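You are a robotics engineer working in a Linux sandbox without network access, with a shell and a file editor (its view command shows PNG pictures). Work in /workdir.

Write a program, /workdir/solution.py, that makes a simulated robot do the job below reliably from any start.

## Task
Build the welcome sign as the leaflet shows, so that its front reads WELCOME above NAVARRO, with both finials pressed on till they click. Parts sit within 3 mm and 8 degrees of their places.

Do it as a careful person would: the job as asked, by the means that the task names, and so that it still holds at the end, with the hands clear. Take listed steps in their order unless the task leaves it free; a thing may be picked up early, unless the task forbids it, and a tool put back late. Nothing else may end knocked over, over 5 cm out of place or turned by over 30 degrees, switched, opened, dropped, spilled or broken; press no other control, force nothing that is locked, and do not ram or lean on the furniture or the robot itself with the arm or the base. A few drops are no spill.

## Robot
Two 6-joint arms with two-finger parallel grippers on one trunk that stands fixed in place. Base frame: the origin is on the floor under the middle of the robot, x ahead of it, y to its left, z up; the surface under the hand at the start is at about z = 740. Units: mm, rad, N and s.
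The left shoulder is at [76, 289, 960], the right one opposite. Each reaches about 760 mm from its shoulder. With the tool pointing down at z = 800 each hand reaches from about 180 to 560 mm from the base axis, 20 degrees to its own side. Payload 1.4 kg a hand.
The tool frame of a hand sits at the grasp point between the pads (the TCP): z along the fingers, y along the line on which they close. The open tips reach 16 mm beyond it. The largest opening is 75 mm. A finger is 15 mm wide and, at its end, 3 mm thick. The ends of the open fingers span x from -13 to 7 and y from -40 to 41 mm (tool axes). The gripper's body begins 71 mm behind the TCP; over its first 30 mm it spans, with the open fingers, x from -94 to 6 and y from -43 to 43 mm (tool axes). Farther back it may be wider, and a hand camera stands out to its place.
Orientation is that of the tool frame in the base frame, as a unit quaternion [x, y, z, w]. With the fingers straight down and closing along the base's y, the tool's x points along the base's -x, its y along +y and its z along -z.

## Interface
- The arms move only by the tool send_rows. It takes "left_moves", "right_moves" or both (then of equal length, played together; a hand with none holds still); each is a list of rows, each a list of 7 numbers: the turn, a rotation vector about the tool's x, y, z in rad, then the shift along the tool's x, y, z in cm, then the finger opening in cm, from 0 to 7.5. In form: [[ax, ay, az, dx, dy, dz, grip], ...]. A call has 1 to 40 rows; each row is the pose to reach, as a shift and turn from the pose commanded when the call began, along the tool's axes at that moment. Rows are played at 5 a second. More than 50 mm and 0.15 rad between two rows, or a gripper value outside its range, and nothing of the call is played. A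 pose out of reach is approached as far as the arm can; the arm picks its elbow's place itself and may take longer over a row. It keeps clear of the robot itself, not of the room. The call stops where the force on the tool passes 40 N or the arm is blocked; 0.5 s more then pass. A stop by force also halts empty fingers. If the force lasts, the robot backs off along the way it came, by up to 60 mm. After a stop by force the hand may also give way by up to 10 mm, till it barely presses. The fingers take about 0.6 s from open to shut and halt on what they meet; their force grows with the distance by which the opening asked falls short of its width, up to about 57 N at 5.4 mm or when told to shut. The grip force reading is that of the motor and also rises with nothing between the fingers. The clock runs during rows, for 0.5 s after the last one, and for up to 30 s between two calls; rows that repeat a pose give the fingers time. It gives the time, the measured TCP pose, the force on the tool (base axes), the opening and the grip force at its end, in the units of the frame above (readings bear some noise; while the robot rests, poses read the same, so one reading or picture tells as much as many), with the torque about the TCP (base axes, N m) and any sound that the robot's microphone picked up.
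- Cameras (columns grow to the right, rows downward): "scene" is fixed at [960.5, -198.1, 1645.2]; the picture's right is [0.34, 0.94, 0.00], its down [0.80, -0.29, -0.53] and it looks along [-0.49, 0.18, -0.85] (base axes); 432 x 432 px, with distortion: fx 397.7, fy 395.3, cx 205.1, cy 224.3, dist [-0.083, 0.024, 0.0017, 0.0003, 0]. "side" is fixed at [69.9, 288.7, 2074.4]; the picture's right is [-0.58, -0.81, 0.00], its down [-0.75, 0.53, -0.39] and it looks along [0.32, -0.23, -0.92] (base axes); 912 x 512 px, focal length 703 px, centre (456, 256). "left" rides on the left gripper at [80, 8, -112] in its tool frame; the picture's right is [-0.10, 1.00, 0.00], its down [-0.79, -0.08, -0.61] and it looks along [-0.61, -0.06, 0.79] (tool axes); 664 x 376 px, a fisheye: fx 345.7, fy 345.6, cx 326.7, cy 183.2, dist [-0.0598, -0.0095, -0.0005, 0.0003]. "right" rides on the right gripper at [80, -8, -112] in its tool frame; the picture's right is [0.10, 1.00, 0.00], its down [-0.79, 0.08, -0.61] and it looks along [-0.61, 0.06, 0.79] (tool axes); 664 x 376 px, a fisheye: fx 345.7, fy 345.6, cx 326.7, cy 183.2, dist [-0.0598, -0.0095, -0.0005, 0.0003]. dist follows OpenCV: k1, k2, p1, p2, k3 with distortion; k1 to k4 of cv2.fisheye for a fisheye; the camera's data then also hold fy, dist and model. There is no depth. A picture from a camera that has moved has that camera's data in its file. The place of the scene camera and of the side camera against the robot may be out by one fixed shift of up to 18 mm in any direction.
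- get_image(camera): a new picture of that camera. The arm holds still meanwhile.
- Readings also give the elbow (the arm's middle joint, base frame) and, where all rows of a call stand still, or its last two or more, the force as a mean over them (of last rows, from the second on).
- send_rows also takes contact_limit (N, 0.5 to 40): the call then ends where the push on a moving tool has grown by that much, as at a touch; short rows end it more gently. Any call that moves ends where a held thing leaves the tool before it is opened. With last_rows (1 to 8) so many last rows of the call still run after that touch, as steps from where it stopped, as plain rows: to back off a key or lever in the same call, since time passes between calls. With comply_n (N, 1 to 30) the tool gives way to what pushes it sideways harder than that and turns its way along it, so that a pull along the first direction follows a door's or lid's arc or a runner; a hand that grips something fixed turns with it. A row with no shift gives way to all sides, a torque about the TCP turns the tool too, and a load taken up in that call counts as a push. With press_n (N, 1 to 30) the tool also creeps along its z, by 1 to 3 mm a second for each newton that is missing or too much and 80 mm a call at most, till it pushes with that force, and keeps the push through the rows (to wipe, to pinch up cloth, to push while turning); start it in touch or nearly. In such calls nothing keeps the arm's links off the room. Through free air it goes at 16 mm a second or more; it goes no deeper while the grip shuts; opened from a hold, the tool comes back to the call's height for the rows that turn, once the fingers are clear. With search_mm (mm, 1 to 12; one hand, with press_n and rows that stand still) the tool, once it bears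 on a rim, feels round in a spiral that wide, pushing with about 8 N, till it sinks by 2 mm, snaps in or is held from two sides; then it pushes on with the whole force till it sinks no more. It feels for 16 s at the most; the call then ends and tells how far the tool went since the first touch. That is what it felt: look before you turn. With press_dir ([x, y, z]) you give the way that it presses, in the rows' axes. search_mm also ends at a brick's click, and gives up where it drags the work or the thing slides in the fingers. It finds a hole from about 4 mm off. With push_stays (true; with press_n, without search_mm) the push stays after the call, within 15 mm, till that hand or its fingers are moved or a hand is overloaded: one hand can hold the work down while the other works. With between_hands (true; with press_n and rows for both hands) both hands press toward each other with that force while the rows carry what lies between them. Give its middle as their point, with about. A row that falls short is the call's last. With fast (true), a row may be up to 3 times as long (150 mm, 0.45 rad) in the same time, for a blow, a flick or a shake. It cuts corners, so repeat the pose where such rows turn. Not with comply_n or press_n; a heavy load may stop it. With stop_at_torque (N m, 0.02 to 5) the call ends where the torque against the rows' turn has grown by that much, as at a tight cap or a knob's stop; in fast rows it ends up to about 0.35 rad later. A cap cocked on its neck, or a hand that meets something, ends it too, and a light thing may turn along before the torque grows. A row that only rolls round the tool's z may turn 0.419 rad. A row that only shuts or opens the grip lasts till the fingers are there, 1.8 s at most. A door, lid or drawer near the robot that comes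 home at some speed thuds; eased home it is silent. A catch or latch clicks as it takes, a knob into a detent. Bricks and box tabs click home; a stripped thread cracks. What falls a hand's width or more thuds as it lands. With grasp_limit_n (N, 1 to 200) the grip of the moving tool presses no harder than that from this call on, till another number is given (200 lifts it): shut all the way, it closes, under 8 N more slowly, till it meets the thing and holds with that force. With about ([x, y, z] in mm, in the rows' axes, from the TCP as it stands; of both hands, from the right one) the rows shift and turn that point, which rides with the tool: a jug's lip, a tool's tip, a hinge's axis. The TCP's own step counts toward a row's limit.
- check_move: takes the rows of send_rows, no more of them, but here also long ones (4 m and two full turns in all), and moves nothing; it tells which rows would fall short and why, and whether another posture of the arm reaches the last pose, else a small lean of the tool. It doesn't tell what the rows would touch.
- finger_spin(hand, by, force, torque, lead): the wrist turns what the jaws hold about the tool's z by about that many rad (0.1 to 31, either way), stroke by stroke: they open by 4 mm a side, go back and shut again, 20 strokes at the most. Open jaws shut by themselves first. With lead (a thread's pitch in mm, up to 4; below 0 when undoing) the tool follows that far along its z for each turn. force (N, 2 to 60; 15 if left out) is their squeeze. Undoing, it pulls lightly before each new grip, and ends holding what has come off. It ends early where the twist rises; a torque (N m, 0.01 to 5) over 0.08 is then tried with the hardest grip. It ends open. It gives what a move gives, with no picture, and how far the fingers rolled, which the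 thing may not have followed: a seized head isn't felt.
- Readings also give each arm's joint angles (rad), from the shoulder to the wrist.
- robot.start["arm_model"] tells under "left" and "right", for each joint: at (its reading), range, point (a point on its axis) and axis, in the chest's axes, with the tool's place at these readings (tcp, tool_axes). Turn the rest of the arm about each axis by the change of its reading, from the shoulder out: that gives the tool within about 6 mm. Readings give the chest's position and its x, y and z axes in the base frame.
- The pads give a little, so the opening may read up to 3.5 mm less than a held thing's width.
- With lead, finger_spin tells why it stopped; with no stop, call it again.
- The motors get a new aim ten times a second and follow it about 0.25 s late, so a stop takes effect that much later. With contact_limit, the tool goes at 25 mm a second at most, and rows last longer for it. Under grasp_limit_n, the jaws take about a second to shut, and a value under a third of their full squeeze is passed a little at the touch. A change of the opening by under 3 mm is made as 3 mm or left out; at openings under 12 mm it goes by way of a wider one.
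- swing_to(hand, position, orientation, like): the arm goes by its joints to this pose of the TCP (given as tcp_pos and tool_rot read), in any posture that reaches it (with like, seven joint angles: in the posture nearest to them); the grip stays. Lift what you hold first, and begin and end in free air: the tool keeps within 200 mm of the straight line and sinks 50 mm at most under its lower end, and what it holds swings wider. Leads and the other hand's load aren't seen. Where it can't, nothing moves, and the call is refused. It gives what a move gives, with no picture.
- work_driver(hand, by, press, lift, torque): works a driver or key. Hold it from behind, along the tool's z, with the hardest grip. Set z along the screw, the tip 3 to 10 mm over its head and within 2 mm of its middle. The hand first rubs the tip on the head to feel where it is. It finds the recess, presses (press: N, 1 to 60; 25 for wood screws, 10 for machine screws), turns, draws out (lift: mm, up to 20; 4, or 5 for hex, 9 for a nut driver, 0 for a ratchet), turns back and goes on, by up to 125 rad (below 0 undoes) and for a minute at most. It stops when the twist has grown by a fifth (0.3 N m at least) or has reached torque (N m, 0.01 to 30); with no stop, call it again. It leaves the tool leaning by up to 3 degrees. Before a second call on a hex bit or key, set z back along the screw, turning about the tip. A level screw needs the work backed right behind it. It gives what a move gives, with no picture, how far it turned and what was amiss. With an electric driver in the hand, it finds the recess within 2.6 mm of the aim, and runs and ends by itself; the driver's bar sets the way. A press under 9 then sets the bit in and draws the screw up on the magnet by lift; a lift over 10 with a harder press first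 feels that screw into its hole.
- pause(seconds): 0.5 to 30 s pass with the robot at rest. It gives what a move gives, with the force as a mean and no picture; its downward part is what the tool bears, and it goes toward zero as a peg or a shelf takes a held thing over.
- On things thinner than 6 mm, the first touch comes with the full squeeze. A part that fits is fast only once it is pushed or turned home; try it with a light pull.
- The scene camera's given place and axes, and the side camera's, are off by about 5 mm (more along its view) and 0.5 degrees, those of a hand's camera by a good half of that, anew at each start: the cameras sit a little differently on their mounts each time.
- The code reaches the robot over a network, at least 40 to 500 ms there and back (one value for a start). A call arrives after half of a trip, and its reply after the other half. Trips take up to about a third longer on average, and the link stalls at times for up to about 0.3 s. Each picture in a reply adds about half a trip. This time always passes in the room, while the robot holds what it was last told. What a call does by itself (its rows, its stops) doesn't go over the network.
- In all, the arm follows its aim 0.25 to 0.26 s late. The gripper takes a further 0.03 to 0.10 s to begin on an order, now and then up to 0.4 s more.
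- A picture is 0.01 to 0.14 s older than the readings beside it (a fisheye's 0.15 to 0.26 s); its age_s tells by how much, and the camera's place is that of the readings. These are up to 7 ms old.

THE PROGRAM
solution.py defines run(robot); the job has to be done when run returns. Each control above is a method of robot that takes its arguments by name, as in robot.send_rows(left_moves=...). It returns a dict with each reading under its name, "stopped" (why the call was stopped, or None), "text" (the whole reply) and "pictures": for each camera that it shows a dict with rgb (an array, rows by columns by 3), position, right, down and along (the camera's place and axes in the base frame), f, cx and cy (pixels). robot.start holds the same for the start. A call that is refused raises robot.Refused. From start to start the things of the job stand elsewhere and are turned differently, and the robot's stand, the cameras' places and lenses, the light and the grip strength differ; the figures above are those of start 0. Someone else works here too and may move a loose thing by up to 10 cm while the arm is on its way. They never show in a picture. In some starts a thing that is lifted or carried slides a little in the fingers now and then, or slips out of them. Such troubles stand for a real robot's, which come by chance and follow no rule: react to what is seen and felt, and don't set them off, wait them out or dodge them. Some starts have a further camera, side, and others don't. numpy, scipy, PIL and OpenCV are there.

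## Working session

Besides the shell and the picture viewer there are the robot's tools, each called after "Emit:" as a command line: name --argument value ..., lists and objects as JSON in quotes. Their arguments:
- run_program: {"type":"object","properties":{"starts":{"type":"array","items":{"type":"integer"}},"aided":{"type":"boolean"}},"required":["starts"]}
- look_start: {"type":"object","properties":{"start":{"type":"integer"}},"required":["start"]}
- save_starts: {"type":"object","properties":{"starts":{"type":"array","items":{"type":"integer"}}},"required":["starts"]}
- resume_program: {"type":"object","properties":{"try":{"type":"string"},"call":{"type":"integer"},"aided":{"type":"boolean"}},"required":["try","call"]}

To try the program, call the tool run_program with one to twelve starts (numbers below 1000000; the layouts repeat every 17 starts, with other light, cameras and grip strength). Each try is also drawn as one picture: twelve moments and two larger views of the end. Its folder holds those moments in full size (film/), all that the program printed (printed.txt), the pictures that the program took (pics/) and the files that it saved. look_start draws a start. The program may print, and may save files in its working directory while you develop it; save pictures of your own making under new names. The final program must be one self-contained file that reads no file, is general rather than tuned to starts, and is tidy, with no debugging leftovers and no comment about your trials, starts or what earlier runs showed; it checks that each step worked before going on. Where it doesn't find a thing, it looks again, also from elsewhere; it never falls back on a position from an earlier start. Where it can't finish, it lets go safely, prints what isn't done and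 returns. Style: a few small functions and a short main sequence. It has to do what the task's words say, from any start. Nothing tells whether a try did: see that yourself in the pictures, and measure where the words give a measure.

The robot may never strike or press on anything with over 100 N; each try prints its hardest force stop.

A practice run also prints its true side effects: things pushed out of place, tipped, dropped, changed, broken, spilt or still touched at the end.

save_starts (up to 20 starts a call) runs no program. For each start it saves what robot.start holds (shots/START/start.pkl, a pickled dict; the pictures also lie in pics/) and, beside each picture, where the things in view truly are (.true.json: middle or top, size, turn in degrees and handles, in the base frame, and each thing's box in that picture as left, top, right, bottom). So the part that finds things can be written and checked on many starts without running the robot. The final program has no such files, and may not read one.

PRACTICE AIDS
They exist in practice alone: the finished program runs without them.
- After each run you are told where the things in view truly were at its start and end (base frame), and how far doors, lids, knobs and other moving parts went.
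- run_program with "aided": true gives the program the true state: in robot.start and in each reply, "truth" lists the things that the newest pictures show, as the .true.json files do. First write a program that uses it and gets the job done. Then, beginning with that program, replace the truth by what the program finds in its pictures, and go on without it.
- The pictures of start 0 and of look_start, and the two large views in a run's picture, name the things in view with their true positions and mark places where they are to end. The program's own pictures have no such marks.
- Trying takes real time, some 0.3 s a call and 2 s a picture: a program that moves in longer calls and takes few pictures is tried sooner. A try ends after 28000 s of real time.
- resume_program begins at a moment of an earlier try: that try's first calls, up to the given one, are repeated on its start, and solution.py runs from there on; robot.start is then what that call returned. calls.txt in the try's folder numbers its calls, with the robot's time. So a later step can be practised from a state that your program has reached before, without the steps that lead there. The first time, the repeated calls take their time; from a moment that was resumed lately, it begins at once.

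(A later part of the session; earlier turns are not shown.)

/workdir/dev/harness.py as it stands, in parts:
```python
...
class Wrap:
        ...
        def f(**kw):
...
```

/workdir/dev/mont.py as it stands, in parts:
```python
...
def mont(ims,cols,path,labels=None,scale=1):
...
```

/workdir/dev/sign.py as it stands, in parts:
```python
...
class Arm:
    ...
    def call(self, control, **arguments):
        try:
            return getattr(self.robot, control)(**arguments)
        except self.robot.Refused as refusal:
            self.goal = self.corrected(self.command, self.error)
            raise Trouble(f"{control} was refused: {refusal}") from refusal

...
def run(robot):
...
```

View /workdir/tmp/a.png

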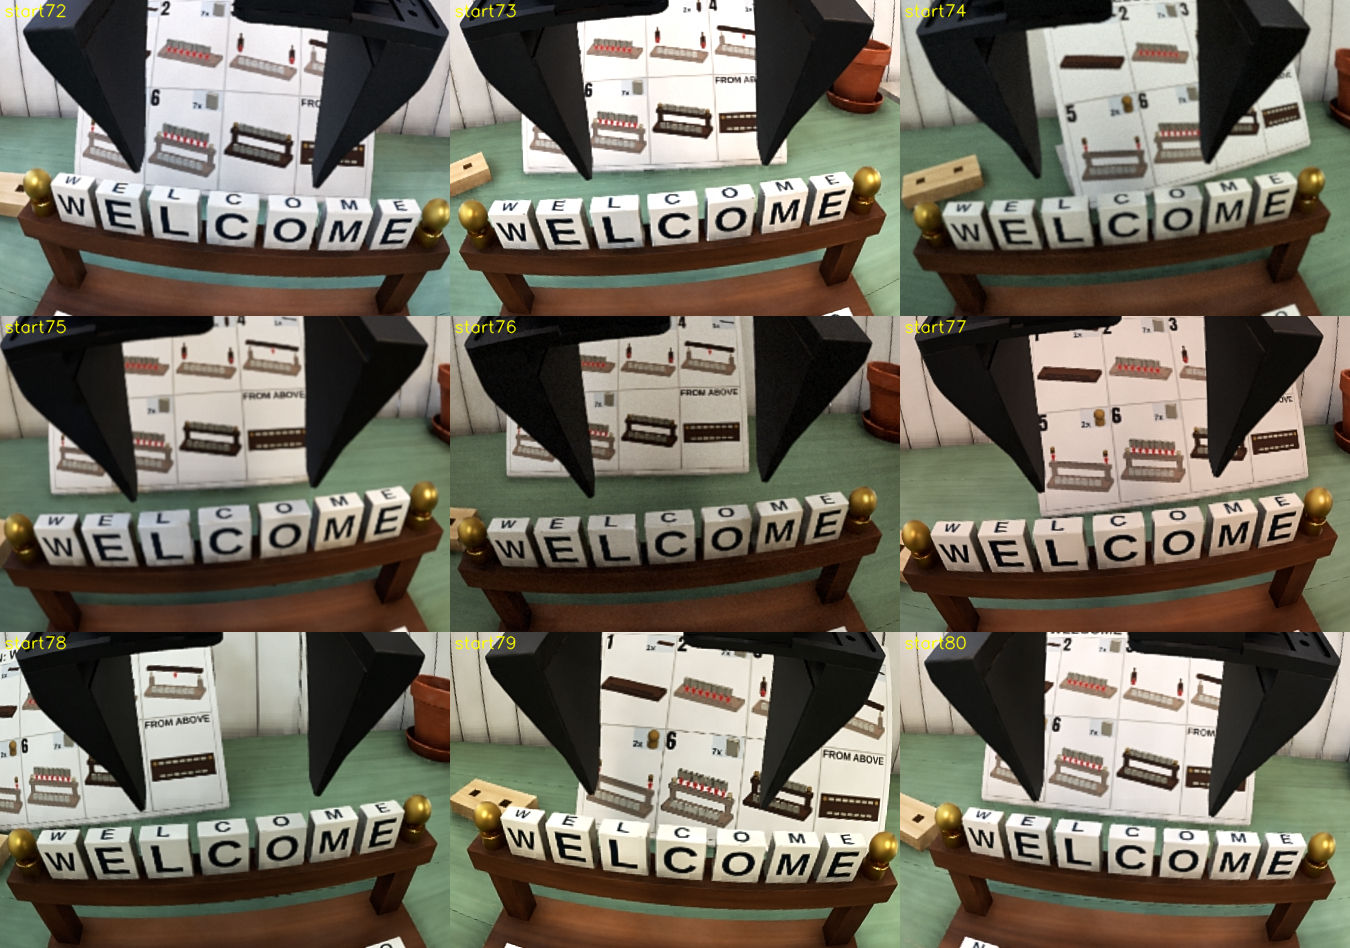

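```bash
cd /workdir/dev; cat > ends2.py <<'E'
"last two inspection views of each start of a run, and the calls at which the arms were parked"
from harness import *
runs=sorted((d.split('/')[-1] for d in glob.glob(f'/workdir/runs/{sys.argv[1]}_start*')),key=lambda r:int(r[9:]))
ims=[]
for r in runs:
    fs=sorted(glob.glob(f'/workdir/runs/{r}/pics/*_left.png')+glob.glob(f'/workdir/runs/{r}/pics/*_right.png'),key=lambda f:int(f.split('/')[-1].split('_')[0]))
    a,b=(cv2.imread(f)[::-1,::-1,::-1] for f in fs[-2:])
    ims.append(np.ascontiguousarray(np.vstack([b[180:340,90:580],a[130:350,90:580]])))
    sw=[l.split()[0] for l in open(f'/workdir/runs/{r}/calls.txt') if 'swing_to' in l]
    print(r,'parked at',sw[2:-2])
mont(ims,3,'/workdir/tmp/a.png',[r[4:] for r in runs])
E
python3 ends2.py 042; cat p.py; ls ../runs/042_start72/pics | tail -4
```

```text
042_start72 parked at ['294', '296', '317', '319', '338', '340', '421', '423']
042_start73 parked at []
042_start74 parked at ['362', '364']
042_start75 parked at []
042_start76 parked at ['338', '340']
042_start77 parked at []
042_start78 parked at []
042_start79 parked at []
042_start80 parked at ['378', '380']
"python3 p.py run n1 n2 ... | n -count: montage of a run's raw pictures"
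import cv2,numpy as np,glob,sys,os
run=sys.argv[1]; ns=[int(a) for a in sys.argv[2:]]
al={int(os.path.basename(f).split('_')[0]):f for f in glob.glob(f'/workdir/runs/{run}/pics/*.png') if 'left' in f or 'right' in f}
if len(ns)==2 and ns[1]<0: ns=[n for n in sorted(al) if n>=ns[0]][:-ns[1]]
ims=[]; k=2 if len(ns)<5 else 3; s=1 if k==2 else .75
for n in ns:
    im=cv2.imread(al[n]); cv2.putText(im,os.path.basename(al[n])[:-4],(10,25),0,.8,(0,255,255),2); ims.append(cv2.resize(im,None,fx=s,fy=s,interpolation=cv2.INTER_AREA))
ims+=[ims[0]*0]*(-len(ims)%k)
cv2.imwrite('/workdir/tmp/a.png',np.vstack([np.hstack(ims[i:i+k]) for i in range(0,len(ims),k)]))
686_right.json
686_right.png
688_right.json
688_right.png
```

View /workdir/tmp/a.png

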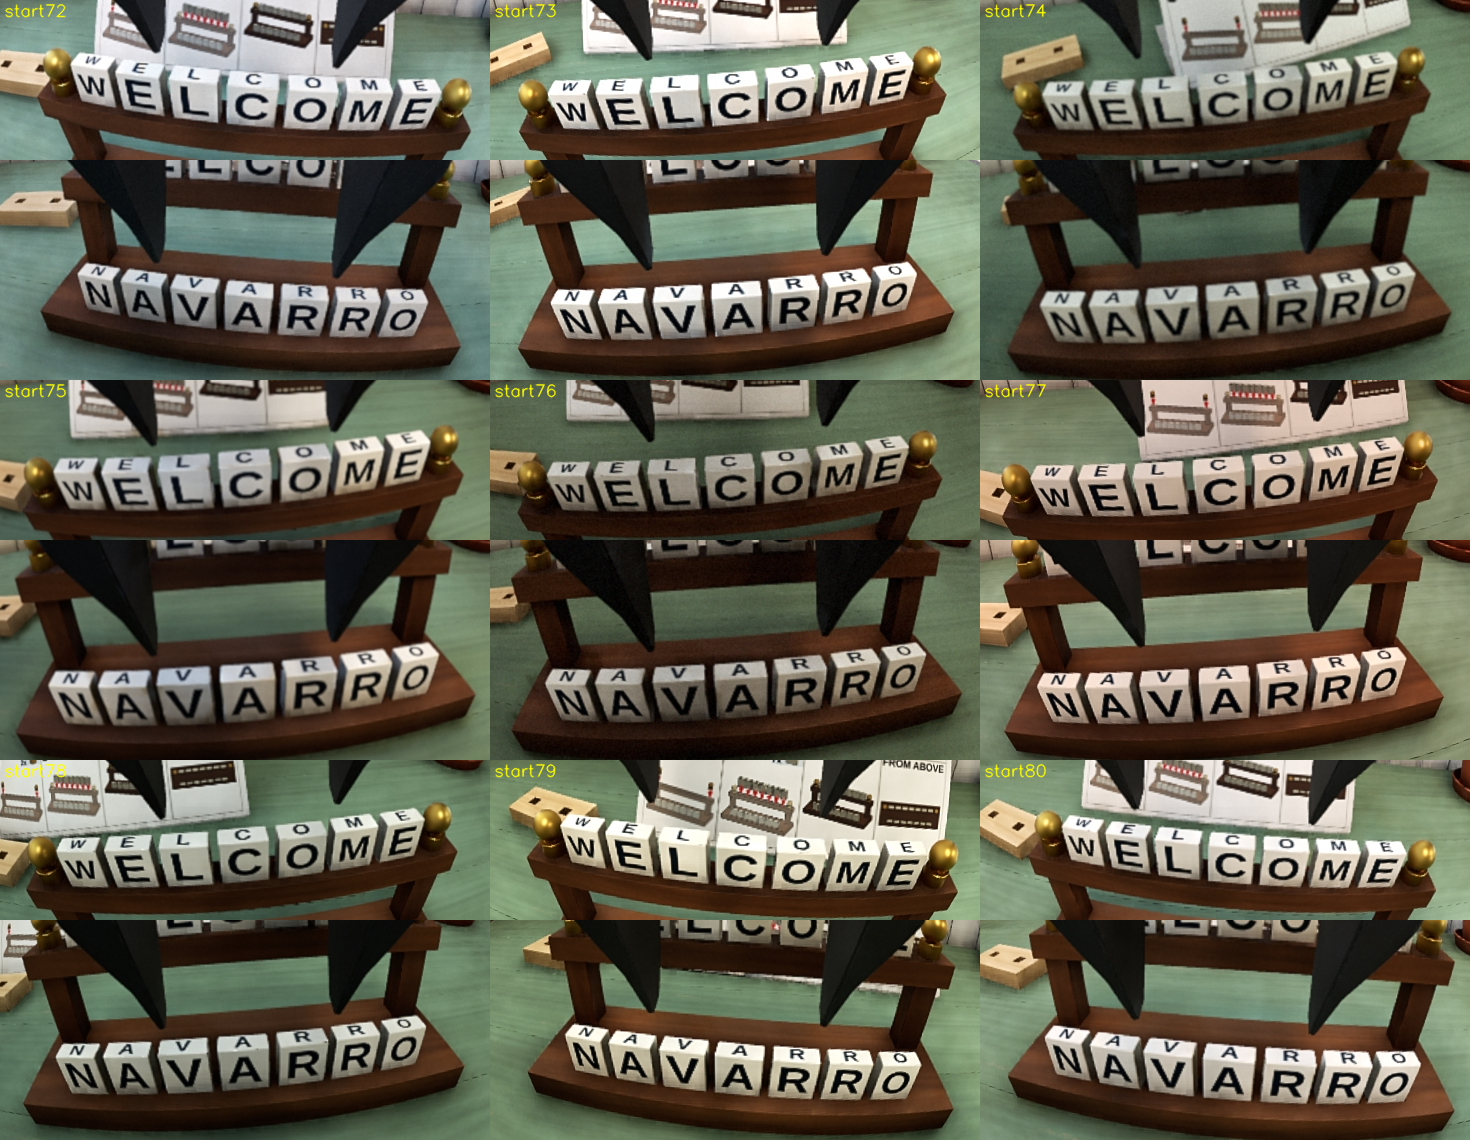

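```bash
cd /workdir/runs/042_start72; ls pics | grep png | wc -l; grep -c get_image calls.txt; ls pics | grep png | head -20; sed -n 270,345p calls.txt | tr '\n' ';'; cat pics/686_right.json
```

```text
188
184
000_left.png
000_right.png
000_scene.png
000_side.png
007_left.png
010_left.png
012_left.png
015_left.png
017_left.png
020_left.png
022_left.png
024_left.png
027_left.png
029_left.png
032_left.png
036_right.png
038_right.png
041_right.png
043_right.png
046_right.png
270 634.2 s send_rows;271 637.4 s send_rows;272 637.7 s get_image;273 641.7 s send_rows;274 643.3 s send_rows;275 645.1 s send_rows;276 645.4 s get_image;277 655.1 s send_rows;278 657.7 s send_rows;279 658.0 s get_image;280 661.8 s send_rows;281 664.8 s send_rows;282 666.8 s send_rows;283 668.6 s send_rows;284 671.0 s send_rows;285 677.2 s send_rows;286 684.9 s send_rows;287 688.1 s send_rows;288 688.4 s get_image;289 692.5 s send_rows;290 694.0 s send_rows;291 695.8 s send_rows;292 698.0 s send_rows;293 699.2 s send_rows;294 700.2 s swing_to;295 707.2 s send_rows;296 708.2 s swing_to;297 712.0 s send_rows;298 712.3 s get_image;299 718.1 s send_rows;300 721.9 s send_rows;301 722.1 s get_image;302 723.9 s send_rows;303 724.2 s get_image;304 726.6 s send_rows;305 726.9 s get_image;306 729.0 s send_rows;307 729.3 s get_image;308 736.0 s send_rows;309 743.7 s send_rows;310 746.9 s send_rows;311 747.1 s get_image;312 751.2 s send_rows;313 752.8 s send_rows;314 754.6 s send_rows;315 756.8 s send_rows;316 758.0 s send_rows;317 759.0 s swing_to;318 766.0 s send_rows;319 767.0 s swing_to;320 770.8 s send_rows;321 771.1 s get_image;322 777.1 s send_rows;323 780.9 s send_rows;324 781.1 s get_image;325 782.9 s send_rows;326 783.2 s get_image;327 785.5 s send_rows;328 785.8 s get_image;329 788.0 s send_rows;330 788.2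 s get_image;331 796.2 s send_rows;332 804.2 s send_rows;333 807.4 s send_rows;334 807.6 s get_image;335 811.7 s send_rows;336 813.9 s send_rows;337 815.1 s send_rows;338 816.1 s swing_to;339 824.0 s send_rows;340 825.0 s swing_to;341 828.8 s send_rows;342 829.1 s get_image;343 835.0 s send_rows;344 838.8 s send_rows;345 839.0 s get_image;{"position": [199.3, -14.4, 945.7], "right": [-0.0691, 0.9972, -0.0269], "down": [0.4295, 0.054, 0.9014], "along": [0.9004, 0.0507, -0.432], "f": 345.7, "cx": 326.7, "cy": 183.2, "fy": 345.6, "dist": [-0.0598, -0.0095, -0.0005, 0.0003], "model": "fisheye", "age_s": 0.194}
```

```bash
cd /workdir/dev; cat > q.py <<'E'
"python3 q.py run:call[:before[:after]] ... : raw pictures around a call of a self-contained run"
import cv2,numpy as np,glob,sys,os
ims=[]
for a in sys.argv[1:]:
    run,call,*k=a.split(':'); k=[int(x) for x in k]; before,after=(k+[2,1][len(k):])
    calls=[int(l.split()[0]) for l in open(f'/workdir/runs/{run}/calls.txt') if 'get_image' in l]
    fs=sorted((f for f in glob.glob(f'/workdir/runs/{run}/pics/*.png') if not os.path.basename(f).startswith('000')),key=lambda f:int(os.path.basename(f).split('_')[0]))
    assert len(fs)==len(calls)
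    i=np.searchsorted(calls,int(call))
    for c,f in list(zip(calls,fs))[i-before:i+after]:
        im=cv2.imread(f)[::-1,::-1].copy(); cv2.putText(im,f'{run[9:]}/{c}',(10,25),0,.8,(0,255,255),2); ims.append(cv2.resize(im,None,fx=.72,fy=.72,interpolation=cv2.INTER_AREA))
ims+=[ims[0]*0]*(-len(ims)%3)
cv2.imwrite('/workdir/tmp/a.png',np.vstack([np.hstack(ims[i:i+3]) for i in range(0,len(ims),3)]))
E
python3 q.py 042_start72:294:2:1 042_start72:317:2:1 042_start72:338:1:0 042_start72:350:0:2 042_start72:421:2:1
```

```text
(no output)
```

View /workdir/tmp/a.png

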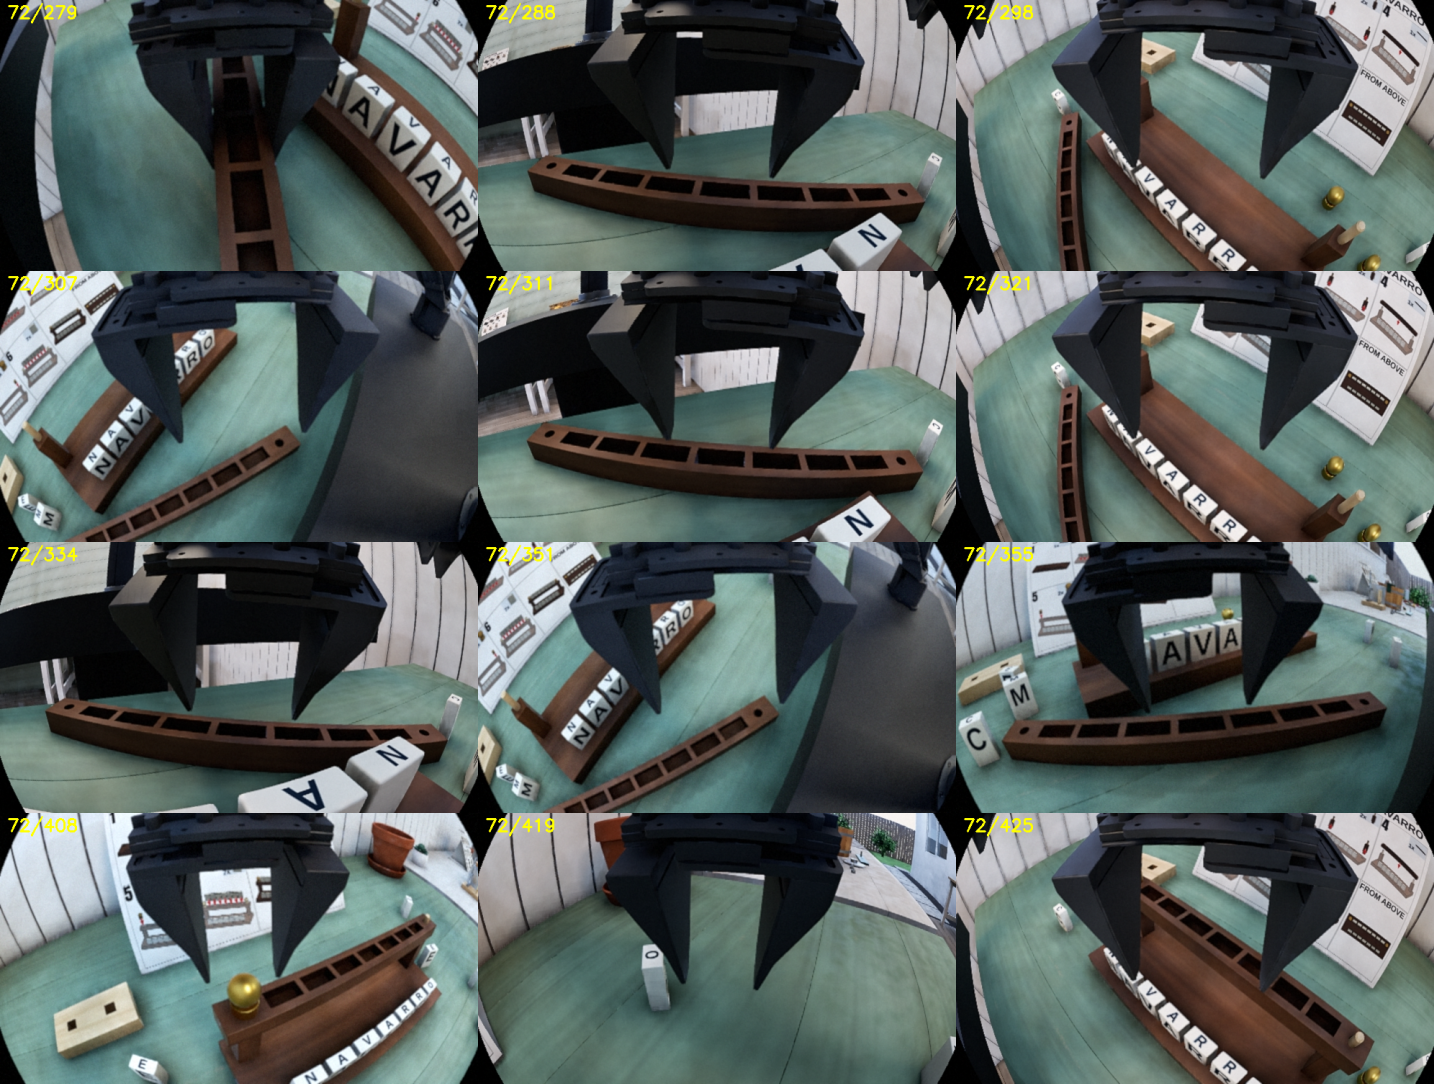

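```bash
cd /workdir/dev; python3 q.py 042_start74:362:2:1 042_start76:338:2:1 042_start80:378:2:1; for s in 74:362 76:338 80:378; do n=${s#*:}; sed -n $((n-12)),$((n))p ../runs/042_start${s%:*}/calls.txt | tr '\n' ';'; echo; done
```

```text
350 762.5 s send_rows;351 764.1 s send_rows;352 766.3 s send_rows;353 768.5 s send_rows;354 771.0 s send_rows;355 772.6 s send_rows;356 774.6 s send_rows;357 777.5 s send_rows;358 781.5 s send_rows;359 784.5 s send_rows;360 784.6 s get_image;361 785.7 s send_rows;362 786.5 s swing_to;
326 714.4 s send_rows;327 717.5 s send_rows;328 720.3 s send_rows;329 722.1 s send_rows;330 723.8 s send_rows;331 726.0 s send_rows;332 734.8 s send_rows;333 738.9 s send_rows;334 741.9 s send_rows;335 742.0 s get_image;336 745.2 s send_rows;337 749.2 s send_rows;338 750.1 s swing_to;
366 794.6 s get_image;367 800.4 s send_rows;368 800.5 s get_image;369 803.0 s send_rows;370 808.5 s send_rows;371 808.7 s get_image;372 812.2 s send_rows;373 815.0 s send_rows;374 816.8 s send_rows;375 818.4 s send_rows;376 820.6 s send_rows;377 821.6 s send_rows;378 822.4 s swing_to;
```

View /workdir/tmp/a.png

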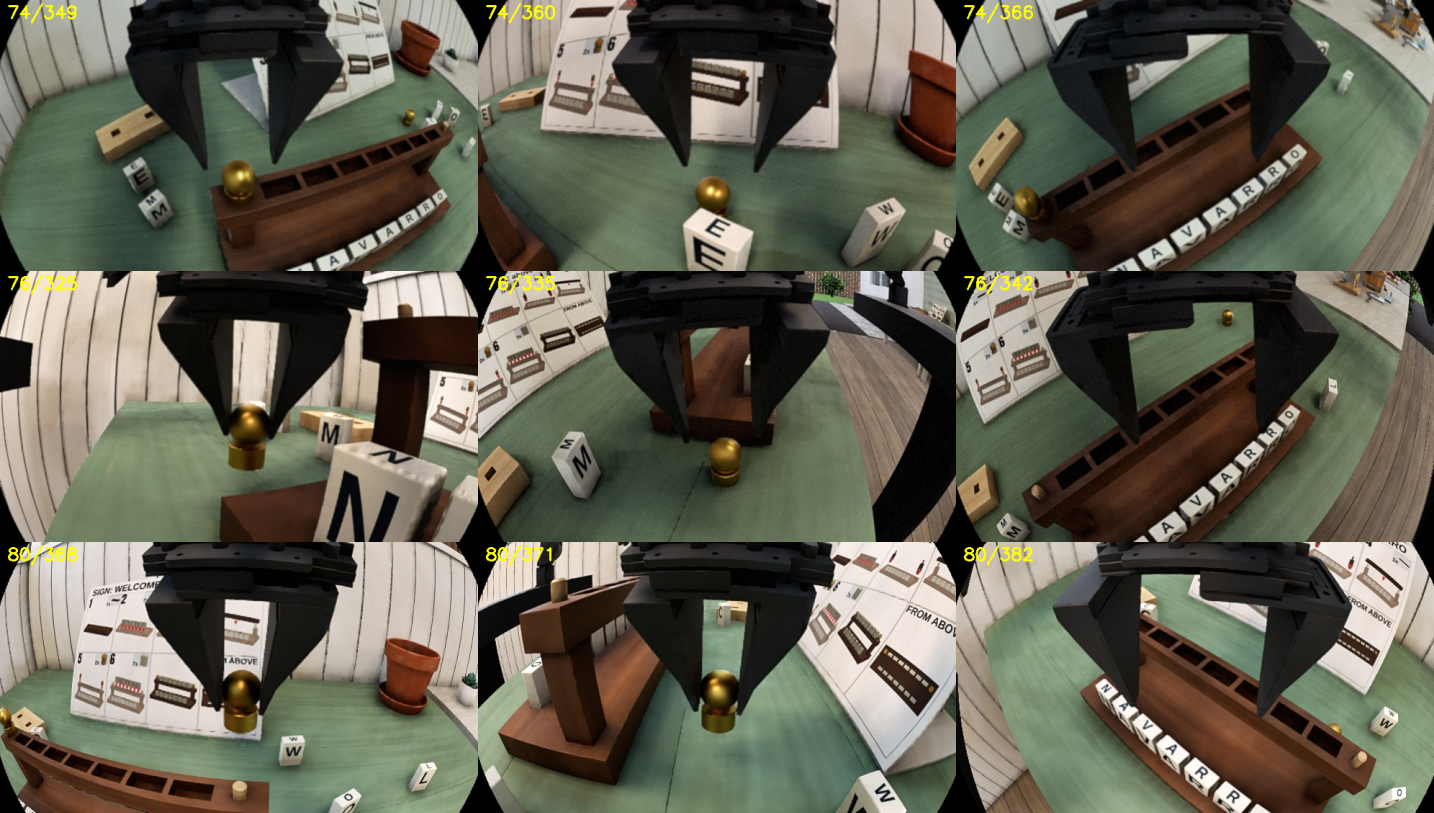

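Emit:
run_program --starts '[81,82,83,84,85,86,87,88]'

```text
start 81: the program ran to its end; ended at 1678 s after 695 calls; force stops 0; side effects: none; picture: runs/043_start81/film.png
truly, at the start (base frame, mm): sign base middle [493.0, 96.0, 753.0], turned -90.0 degrees; sign post middle [647.0, 456.0, 808.0], turned -106.0 degrees; sign post middle [627.0, 388.0, 808.0], turned -106.0 degrees; letter rail middle [394.0, 7.0, 751.0], turned -90.0 degrees; letter block middle [620.0, -277.0, 763.0], turned -87.0 degrees; letter block middle [480.0, 340.0, 763.0], turned -95.0 degrees; letter block middle [384.0, -241.0, 763.0], turned -113.0 degrees; letter block middle [329.0, 332.0, 763.0], turned -114.0 degrees; letter block middle [542.0, -117.0, 763.0], turned -125.0 degrees; letter block middle [623.0, 262.0, 763.0], turned -71.0 degrees; letter block middle [464.0, -146.0, 763.0], turned -126.0 degrees; letter block middle [501.0, 446.0, 763.0], turned -123.0 degrees; letter block middle [435.0, -245.0, 763.0], turned -71.0 degrees; letter block middle [431.0, 414.0, 763.0], turned -60.0 degrees; letter block middle [525.0, 332.0, 763.0], turned -78.0 degrees; letter block middle [646.0, -225.0, 763.0], turned -94.0 degrees
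truly, at the end (base frame, mm): sign base middle [490.0, 95.0, 753.0], turned -90.0 degrees; sign post middle [524.0, 245.0, 808.0], turned 180.0 degrees; sign post middle [523.0, -55.0, 808.0], turned 90.0 degrees; letter rail middle [523.0, 95.0, 843.0], turned -90.0 degrees; letter block middle [523.0, 209.0, 865.0], turned -90.0 degrees; letter block middle [523.0, -18.0, 865.0], turned -90.0 degrees; letter block middle [524.0, 133.0, 865.0], turned -90.0 degrees; letter block middle [524.0, 95.0, 865.0], turned -90.0 degrees; letter block middle [456.0, -19.0, 777.0], turned -90.0 degrees; letter block middle [523.0, 20.0, 865.0], turned -92.0 degrees; letter block middle [524.0, 171.0, 865.0], turned -90.0 degrees; letter block middle [457.0, 210.0, 777.0], turned -90.0 degrees; letter block middle [456.0, 172.0, 777.0], turned -90.0 degrees; letter block middle [456.0, 133.0, 777.0], turned -90.0 degrees; letter block middle [456.0, 95.0, 777.0], turned -90.0 degrees; letter block middle [456.0, 19.0, 777.0], turned -91.0 degrees
The sign is built.

start 82: the program ran to its end; ended at 1250 s after 548 calls; force stops 0; side effects: none; picture: runs/043_start82/film.png
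truly, at the start (base frame, mm): sign base middle [615.0, 53.0, 753.0], turned -79.0 degrees; sign post middle [643.0, 364.0, 808.0], turned -89.0 degrees; sign post middle [645.0, 294.0, 808.0], turned -89.0 degrees; letter rail middle [427.0, -16.0, 751.0], turned -77.0 degrees; letter block middle [537.0, -304.0, 763.0], turned -78.0 degrees; letter block middle [455.0, 323.0, 763.0], turned -84.0 degrees; letter block middle [527.0, -253.0, 763.0], turned -98.0 degrees; letter block middle [545.0, 391.0, 763.0], turned -61.0 degrees; letter block middle [612.0, -168.0, 763.0], turned -99.0 degrees; letter block middle [477.0, 249.0, 763.0], turned -92.0 degrees; letter block middle [404.0, -230.0, 763.0], turned -69.0 degrees; letter block middle [553.0, 463.0, 763.0], turned -122.0 degrees; letter block middle [532.0, -159.0, 763.0], turned -96.0 degrees; letter block middle [376.0, 410.0, 763.0], turned -125.0 degrees; letter block middle [559.0, 310.0, 763.0], turned -55.0 degrees; letter block middle [456.0, -262.0, 763.0], turned -100.0 degrees
truly, at the end (base frame, mm): sign base middle [445.0, 38.0, 753.0], turned -89.0 degrees; sign post middle [477.0, 189.0, 808.0], turned -89.0 degrees; sign post middle [481.0, -111.0, 808.0], turned -179.0 degrees; letter rail middle [478.0, 39.0, 843.0], turned -89.0 degrees; letter block middle [476.0, 153.0, 865.0], turned -90.0 degrees; letter block middle [477.0, 115.0, 865.0], turned -89.0 degrees; letter block middle [478.0, 77.0, 865.0], turned -90.0 degrees; letter block middle [479.0, 39.0, 865.0], turned -90.0 degrees; letter block middle [413.0, -77.0, 777.0], turned -89.0 degrees; letter block middle [480.0, -36.0, 865.0], turned -90.0 degrees; letter block middle [480.0, -75.0, 865.0], turned -89.0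 degrees; letter block middle [409.0, 152.0, 777.0], turned -90.0 degrees; letter block middle [411.0, 38.0, 777.0], turned -91.0 degrees; letter block middle [411.0, 76.0, 777.0], turned -90.0 degrees; letter block middle [410.0, 114.0, 777.0], turned -90.0 degrees; letter block middle [412.0, -38.0, 777.0], turned -89.0 degrees
The sign is built.

start 83: the program ran to its end; ended at 1276 s after 576 calls; force stops 0; side effects: none; picture: runs/043_start83/film.png
truly, at the start (base frame, mm): sign base middle [524.0, -51.0, 753.0], turned -70.0 degrees; sign post middle [629.0, 274.0, 808.0], turned -96.0 degrees; sign post middle [622.0, 205.0, 808.0], turned -96.0 degrees; letter rail middle [315.0, -64.0, 751.0], turned -79.0 degrees; letter block middle [346.0, -342.0, 763.0], turned -127.0 degrees; letter block middle [343.0, 250.0, 763.0], turned -84.0 degrees; letter block middle [289.0, -330.0, 763.0], turned -99.0 degrees; letter block middle [322.0, 179.0, 763.0], turned -85.0 degrees; letter block middle [507.0, -265.0, 763.0], turned -72.0 degrees; letter block middle [473.0, 168.0, 763.0], turned -62.0 degrees; letter block middle [514.0, -373.0, 763.0], turned -75.0 degrees; letter block middle [437.0, 380.0, 763.0], turned -84.0 degrees; letter block middle [416.0, -334.0, 763.0], turned -119.0 degrees; letter block middle [405.0, 250.0, 763.0], turned -121.0 degrees; letter block middle [517.0, 216.0, 763.0], turned -66.0 degrees; letter block middle [380.0, -269.0, 763.0], turned -69.0 degrees
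truly, at the end (base frame, mm): sign base middle [440.0, -34.0, 753.0], turned -91.0 degrees; sign post middle [477.0, 116.0, 808.0], turned 179.0 degrees; sign post middle [471.0, -184.0, 808.0], turned 179.0 degrees; letter rail middle [474.0, -34.0, 843.0], turned -91.0 degrees; letter block middle [476.0, 80.0, 865.0], turned -91.0 degrees; letter block middle [475.0, 43.0, 865.0], turned -91.0 degrees; letter block middle [474.0, 5.0, 865.0], turned -91.0 degrees; letter block middle [474.0, -33.0, 865.0], turned -91.0 degrees; letter block middle [404.0, -147.0, 777.0], turned -91.0 degrees; letter block middle [473.0, -109.0, 865.0], turned -91.0 degrees; letter block middle [472.0, -148.0, 865.0], turned -91.0 degrees; letter block middle [409.0, 82.0, 777.0], turned -91.0 degrees; letter block middle [407.0, -33.0, 777.0], turned -93.0 degrees; letter block middle [408.0, 5.0, 777.0], turned -92.0 degrees; letter block middle [408.0, 43.0, 777.0], turned -93.0 degrees; letter block middle [405.0, -108.0, 777.0], turned -92.0 degrees
The sign is built.

start 84: the program ran to its end; ended at 1283 s after 556 calls; force stops 0; side effects: none; picture: runs/043_start84/film.png
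truly, at the start (base frame, mm): sign base middle [575.0, -18.0, 753.0], turned -85.0 degrees; sign post middle [642.0, 349.0, 808.0], turned -76.0 degrees; sign post middle [659.0, 281.0, 808.0], turned -76.0 degrees; letter rail middle [399.0, -40.0, 751.0], turned -107.0 degrees; letter block middle [621.0, -358.0, 763.0], turned -79.0 degrees; letter block middle [573.0, 377.0, 763.0], turned -84.0 degrees; letter block middle [399.0, -314.0, 763.0], turned -114.0 degrees; letter block middle [401.0, 197.0, 763.0], turned -67.0 degrees; letter block middle [559.0, -255.0, 763.0], turned -91.0 degrees; letter block middle [492.0, 203.0, 763.0], turned -100.0 degrees; letter block middle [375.0, -262.0, 763.0], turned -110.0 degrees; letter block middle [517.0, 360.0, 763.0], turned -62.0 degrees; letter block middle [486.0, -363.0, 763.0], turned -92.0 degrees; letter block middle [399.0, 265.0, 763.0], turned -127.0 degrees; letter block middle [565.0, 317.0, 763.0], turned -104.0 degrees; letter block middle [564.0, -306.0, 763.0], turned -101.0 degrees
truly, at the end (base frame, mm): sign base middle [445.0, -5.0, 753.0], turned -89.0 degrees; sign post middle [477.0, 145.0, 808.0], turned -179.0 degrees; sign post middle [480.0, -155.0, 808.0], turned -179.0 degrees; letter rail middle [478.0, -5.0, 843.0], turned -89.0 degrees; letter block middle [476.0, 109.0, 865.0], turned -90.0 degrees; letter block middle [477.0, 71.0, 865.0], turned -89.0 degrees; letter block middle [477.0, 33.0, 865.0], turned -90.0 degrees; letter block middle [478.0, -5.0, 865.0], turned -90.0 degrees; letter block middle [412.0, -120.0, 777.0], turned -89.0 degrees; letter block middle [479.0, -80.0, 865.0], turned -90.0 degrees; letter block middle [479.0, -119.0, 865.0], turned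 -89.0 degrees; letter block middle [410.0, 109.0, 777.0], turned -91.0 degrees; letter block middle [411.0, -5.0, 777.0], turned -90.0 degrees; letter block middle [411.0, 33.0, 777.0], turned -90.0 degrees; letter block middle [410.0, 71.0, 777.0], turned -91.0 degrees; letter block middle [412.0, -81.0, 777.0], turned -90.0 degrees
The sign is built.

start 85: the program ran to its end; ended at 1652 s after 647 calls; force stops 0; side effects: none; picture: runs/043_start85/film.png
truly, at the start (base frame, mm): sign base middle [576.0, 4.0, 753.0], turned -97.0 degrees; sign post middle [619.0, 319.0, 808.0], turned -104.0 degrees; sign post middle [602.0, 251.0, 808.0], turned -104.0 degrees; letter rail middle [365.0, -38.0, 751.0], turned -82.0 degrees; letter block middle [603.0, -322.0, 763.0], turned -83.0 degrees; letter block middle [514.0, 339.0, 763.0], turned -91.0 degrees; letter block middle [373.0, -401.0, 763.0], turned -73.0 degrees; letter block middle [320.0, 264.0, 763.0], turned -58.0 degrees; letter block middle [454.0, -175.0, 763.0], turned -63.0 degrees; letter block middle [503.0, 218.0, 763.0], turned -69.0 degrees; letter block middle [463.0, -269.0, 763.0], turned -80.0 degrees; letter block middle [464.0, 428.0, 763.0], turned -89.0 degrees; letter block middle [513.0, -247.0, 763.0], turned -61.0 degrees; letter block middle [375.0, 314.0, 763.0], turned -112.0 degrees; letter block middle [495.0, 284.0, 763.0], turned -103.0 degrees; letter block middle [583.0, -238.0, 763.0], turned -108.0 degrees
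truly, at the end (base frame, mm): sign base middle [453.0, 0.0, 753.0], turned -79.0 degrees; sign post middle [516.0, -140.0, 808.0], turned 101.0 degrees; sign post middle [457.0, 154.0, 808.0], turned -79.0 degrees; letter rail middle [486.0, 8.0, 843.0], turned -79.0 degrees; letter block middle [464.0, 120.0, 865.0], turned -79.0 degrees; letter block middle [472.0, 82.0, 865.0], turned -79.0 degrees; letter block middle [479.0, 45.0, 865.0], turned -79.0 degrees; letter block middle [486.0, 8.0, 865.0], turned -80.0 degrees; letter block middle [442.0, -118.0, 777.0], turned -78.0 degrees; letter block middle [501.0, -67.0, 865.0], turned -80.0 degrees; letter block middle [508.0, -104.0, 865.0], turned -78.0 degrees; letter block middle [398.0, 106.0, 777.0], turned -81.0 degrees; letter block middle [420.0, -6.0, 777.0], turned -80.0 degrees; letter block middle [413.0, 32.0, 777.0], turned -79.0 degrees; letter block middle [405.0, 69.0, 777.0], turned -81.0 degrees; letter block middle [434.0, -80.0, 777.0], turned -81.0 degrees
The sign is built.

start 86: the program ran to its end; ended at 1443 s after 553 calls; force stops 0; side effects: none; picture: runs/043_start86/film.png
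truly, at the start (base frame, mm): sign base middle [529.0, 46.0, 753.0], turned -99.0 degrees; sign post middle [614.0, 416.0, 808.0], turned -90.0 degrees; sign post middle [614.0, 346.0, 808.0], turned -90.0 degrees; letter rail middle [382.0, 47.0, 751.0], turned -90.0 degrees; letter block middle [566.0, -339.0, 763.0], turned -112.0 degrees; letter block middle [530.0, 390.0, 763.0], turned -101.0 degrees; letter block middle [377.0, -264.0, 763.0], turned -71.0 degrees; letter block middle [405.0, 404.0, 763.0], turned -80.0 degrees; letter block middle [650.0, -85.0, 763.0], turned -64.0 degrees; letter block middle [618.0, 266.0, 763.0], turned -115.0 degrees; letter block middle [479.0, -226.0, 763.0], turned -105.0 degrees; letter block middle [484.0, 355.0, 763.0], turned -59.0 degrees; letter block middle [459.0, -300.0, 763.0], turned -62.0 degrees; letter block middle [320.0, 376.0, 763.0], turned -97.0 degrees; letter block middle [508.0, 272.0, 763.0], turned -93.0 degrees; letter block middle [649.0, -222.0, 763.0], turned -134.0 degrees
truly, at the end (base frame, mm): sign base middle [466.0, 15.0, 753.0], turned -89.0 degrees; sign post middle [496.0, 166.0, 808.0], turned -89.0 degrees; sign post middle [504.0, -134.0, 808.0], turned -179.0 degrees; letter rail middle [500.0, 16.0, 843.0], turned -89.0 degrees; letter block middle [496.0, 130.0, 865.0], turned -89.0 degrees; letter block middle [498.0, 92.0, 865.0], turned -89.0 degrees; letter block middle [498.0, 54.0, 865.0], turned -89.0 degrees; letter block middle [500.0, 16.0, 865.0], turned -88.0 degrees; letter block middle [435.0, -100.0, 777.0], turned -88.0 degrees; letter block middle [502.0, -60.0, 865.0], turned -89.0 degrees; letter block middle [502.0, -98.0, 865.0], turned -89.0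 degrees; letter block middle [430.0, 128.0, 777.0], turned -88.0 degrees; letter block middle [432.0, 14.0, 777.0], turned -89.0 degrees; letter block middle [432.0, 52.0, 777.0], turned -90.0 degrees; letter block middle [430.0, 90.0, 777.0], turned -90.0 degrees; letter block middle [434.0, -62.0, 777.0], turned -90.0 degrees
The sign is built.

start 87: the program ran to its end; ended at 1512 s after 538 calls; force stops 0; side effects: none; picture: runs/043_start87/film.png
truly, at the start (base frame, mm): sign base middle [505.0, 11.0, 753.0], turned -94.0 degrees; sign post middle [674.0, 288.0, 808.0], turned -66.0 degrees; sign post middle [703.0, 224.0, 808.0], turned -66.0 degrees; letter rail middle [375.0, 4.0, 751.0], turned -98.0 degrees; letter block middle [560.0, -369.0, 763.0], turned -114.0 degrees; letter block middle [505.0, 347.0, 763.0], turned -71.0 degrees; letter block middle [446.0, -428.0, 763.0], turned -63.0 degrees; letter block middle [402.0, 257.0, 763.0], turned -87.0 degrees; letter block middle [616.0, -173.0, 763.0], turned -83.0 degrees; letter block middle [485.0, 234.0, 763.0], turned -107.0 degrees; letter block middle [442.0, -274.0, 763.0], turned -107.0 degrees; letter block middle [578.0, 342.0, 763.0], turned -123.0 degrees; letter block middle [538.0, -226.0, 763.0], turned -61.0 degrees; letter block middle [324.0, 246.0, 763.0], turned -118.0 degrees; letter block middle [521.0, 292.0, 763.0], turned -61.0 degrees; letter block middle [444.0, -220.0, 763.0], turned -118.0 degrees
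truly, at the end (base frame, mm): sign base middle [440.0, -1.0, 753.0], turned -90.0 degrees; sign post middle [472.0, 150.0, 808.0], turned -90.0 degrees; sign post middle [475.0, -150.0, 808.0], turned -180.0 degrees; letter rail middle [473.0, 0.0, 843.0], turned -90.0 degrees; letter block middle [472.0, 114.0, 865.0], turned -90.0 degrees; letter block middle [472.0, 76.0, 865.0], turned -90.0 degrees; letter block middle [473.0, 38.0, 865.0], turned -90.0 degrees; letter block middle [473.0, 0.0, 865.0], turned -90.0 degrees; letter block middle [406.0, -115.0, 777.0], turned -89.0 degrees; letter block middle [474.0, -75.0, 865.0], turned -90.0 degrees; letter block middle [474.0, -114.0, 865.0], turned -89.0 degrees; letter block middle [405.0, 113.0, 777.0], turned -91.0 degrees; letter block middle [405.0, 0.0, 777.0], turned -90.0 degrees; letter block middle [406.0, 38.0, 777.0], turned -90.0 degrees; letter block middle [405.0, 75.0, 777.0], turned -91.0 degrees; letter block middle [407.0, -77.0, 777.0], turned -90.0 degrees
The sign is built.

start 88: the program ran to its end; ended at 1222 s after 517 calls; force stops 0; side effects: none; picture: runs/043_start88/film.png
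truly, at the start (base frame, mm): sign base middle [518.0, -51.0, 753.0], turned -94.0 degrees; sign post middle [567.0, 251.0, 808.0], turned -97.0 degrees; sign post middle [558.0, 182.0, 808.0], turned -97.0 degrees; letter rail middle [337.0, -97.0, 751.0], turned -102.0 degrees; letter block middle [583.0, -372.0, 763.0], turned -100.0 degrees; letter block middle [434.0, 279.0, 763.0], turned -109.0 degrees; letter block middle [330.0, -460.0, 763.0], turned -110.0 degrees; letter block middle [275.0, 141.0, 763.0], turned -55.0 degrees; letter block middle [428.0, -291.0, 763.0], turned -78.0 degrees; letter block middle [437.0, 197.0, 763.0], turned -86.0 degrees; letter block middle [258.0, -282.0, 763.0], turned -74.0 degrees; letter block middle [374.0, 379.0, 763.0], turned -117.0 degrees; letter block middle [398.0, -348.0, 763.0], turned -90.0 degrees; letter block middle [297.0, 307.0, 763.0], turned -105.0 degrees; letter block middle [485.0, 236.0, 763.0], turned -66.0 degrees; letter block middle [526.0, -309.0, 763.0], turned -122.0 degrees
truly, at the end (base frame, mm): sign base middle [452.0, -39.0, 753.0], turned -90.0 degrees; sign post middle [485.0, 111.0, 808.0], turned -90.0 degrees; sign post middle [487.0, -189.0, 808.0], turned -179.0 degrees; letter rail middle [486.0, -39.0, 843.0], turned -90.0 degrees; letter block middle [486.0, 75.0, 865.0], turned -90.0 degrees; letter block middle [486.0, 37.0, 865.0], turned -89.0 degrees; letter block middle [486.0, -1.0, 865.0], turned -90.0 degrees; letter block middle [486.0, -39.0, 865.0], turned -90.0 degrees; letter block middle [419.0, -153.0, 777.0], turned -89.0 degrees; letter block middle [487.0, -115.0, 865.0], turned -92.0 degrees; letter block middle [487.0, -153.0, 865.0],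 turned -90.0 degrees; letter block middle [418.0, 75.0, 777.0], turned -91.0 degrees; letter block middle [418.0, -39.0, 777.0], turned -91.0 degrees; letter block middle [418.0, -1.0, 777.0], turned -90.0 degrees; letter block middle [418.0, 37.0, 777.0], turned -90.0 degrees; letter block middle [419.0, -115.0, 777.0], turned -90.0 degrees
The sign is built.
```

```bash
cd /workdir/dev; python3 ends2.py 043
```

```text
043_start81 parked at ['93', '95', '147', '149']
043_start82 parked at []
043_start83 parked at ['308', '310', '500', '502']
043_start84 parked at []
043_start85 parked at ['523', '525', '533', '535', '600', '602']
043_start86 parked at ['86', '88']
043_start87 parked at []
043_start88 parked at []
```

View /workdir/tmp/a.png

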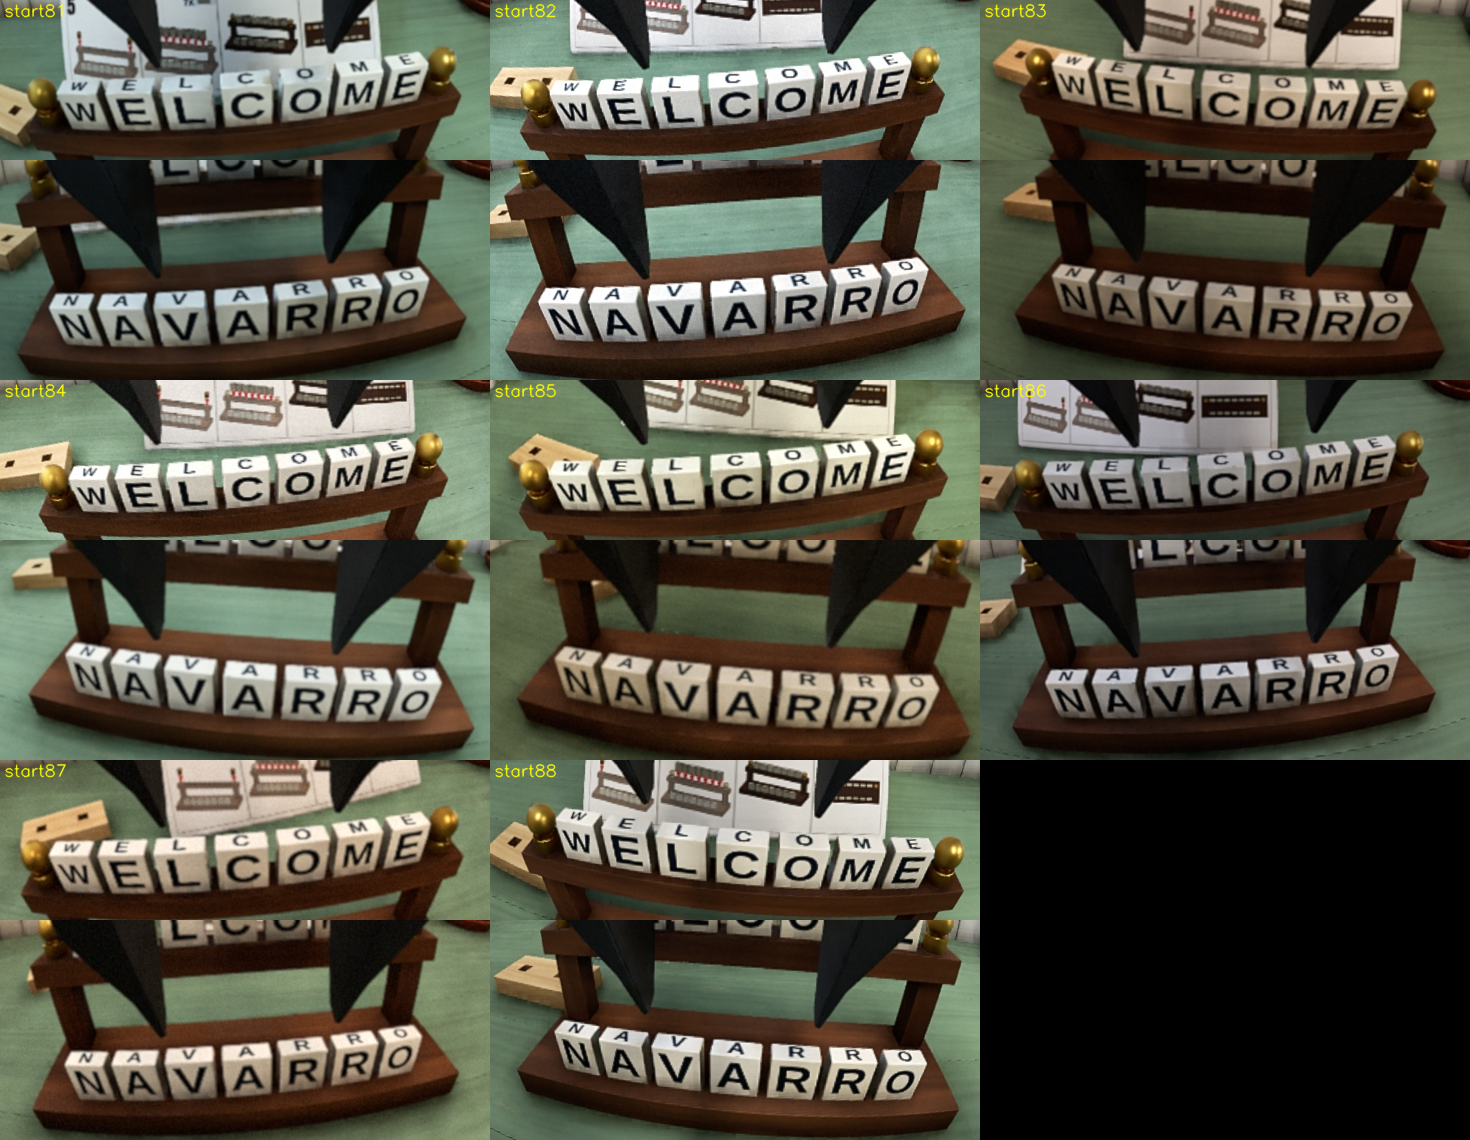

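```bash
cd /workdir/dev; python3 q.py 043_start81:93:3:0 043_start81:147:3:0 043_start83:308:3:0 043_start83:500:2:1; cp ../tmp/a.png ../tmp/b.png; python3 q.py 043_start85:523:3:0 043_start85:533:2:1 043_start85:600:3:0 043_start86:86:2:1; for s in 81:93 81:147 83:308 83:500 85:523 85:533 85:600 86:86; do n=${s#*:}; echo -n "$s: "; sed -n $((n-12)),$((n))p ../runs/043_start${s%:*}/calls.txt | sed 's/send_rows/r/;s/get_image/IMG/' | tr '\n' ';'; echo; done
```

```text
81:93: 81 126.5 s r;82 129.2 s r;83 132.3 s r;84 132.5 s IMG;85 135.8 s r;86 137.5 s r;87 139.2 s r;88 139.4 s IMG;89 142.5 s r;90 144.0 s r;91 146.1 s r;92 148.6 s r;93 149.6 s swing_to;
81:147: 135 243.9 s r;136 245.5 s r;137 245.6 s IMG;138 249.3 s r;139 252.2 s r;140 254.1 s r;141 255.7 s r;142 257.8 s r;143 264.2 s r;144 267.3 s r;145 267.5 s IMG;146 270.7 s r;147 271.6 s swing_to;
83:308: 296 617.9 s IMG;297 622.8 s r;298 627.4 s r;299 629.1 s r;300 630.5 s r;301 632.5 s r;302 632.5 s IMG;303 637.9 s r;304 640.9 s r;305 643.9 s r;306 644.0 s IMG;307 645.0 s r;308 645.8 s swing_to;
83:500: 488 1064.8 s r;489 1066.6 s r;490 1068.2 s r;491 1070.1 s r;492 1070.2 s IMG;493 1076.4 s r;494 1080.0 s r;495 1083.0 s r;496 1083.0 s IMG;497 1086.1 s r;498 1088.1 s r;499 1091.7 s r;500 1092.5 s swing_to;
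85:523: 511 1294.7 s r;512 1300.6 s r;513 1300.8 s IMG;514 1304.6 s r;515 1307.7 s r;516 1310.8 s r;517 1313.8 s r;518 1316.8 s r;519 1318.8 s r;520 1320.6 s r;521 1322.8 s r;522 1324.0 s r;523 1325.0 s swing_to;
85:533: 521 1322.8 s r;522 1324.0 s r;523 1325.0 s swing_to;524 1330.5 s r;525 1331.5 s swing_to;526 1335.7 s r;527 1336.1 s IMG;528 1343.6 s r;529 1348.7 s r;530 1351.9 s r;531 1352.2 s IMG;532 1353.6 s r;533 1354.7 s swing_to;
85:600: 588 1491.8 s r;589 1492.1 s IMG;590 1494.1 s r;591 1500.0 s r;592 1500.3 s IMG;593 1503.9 s r;594 1506.9 s r;595 1508.9 s r;596 1510.7 s r;597 1513.0 s r;598 1515.2 s r;599 1516.4 s r;600 1517.5 s swing_to;
86:86: 74 120.1 s IMG;75 122.9 s r;76 123.2 s IMG;77 125.3 s r;78 125.6 s IMG;79 128.1 s r;80 128.5 s IMG;81 139.0 s r;82 143.1 s r;83 146.4 s r;84 146.7 s IMG;85 151.4 s r;86 152.5 s swing_to;
```

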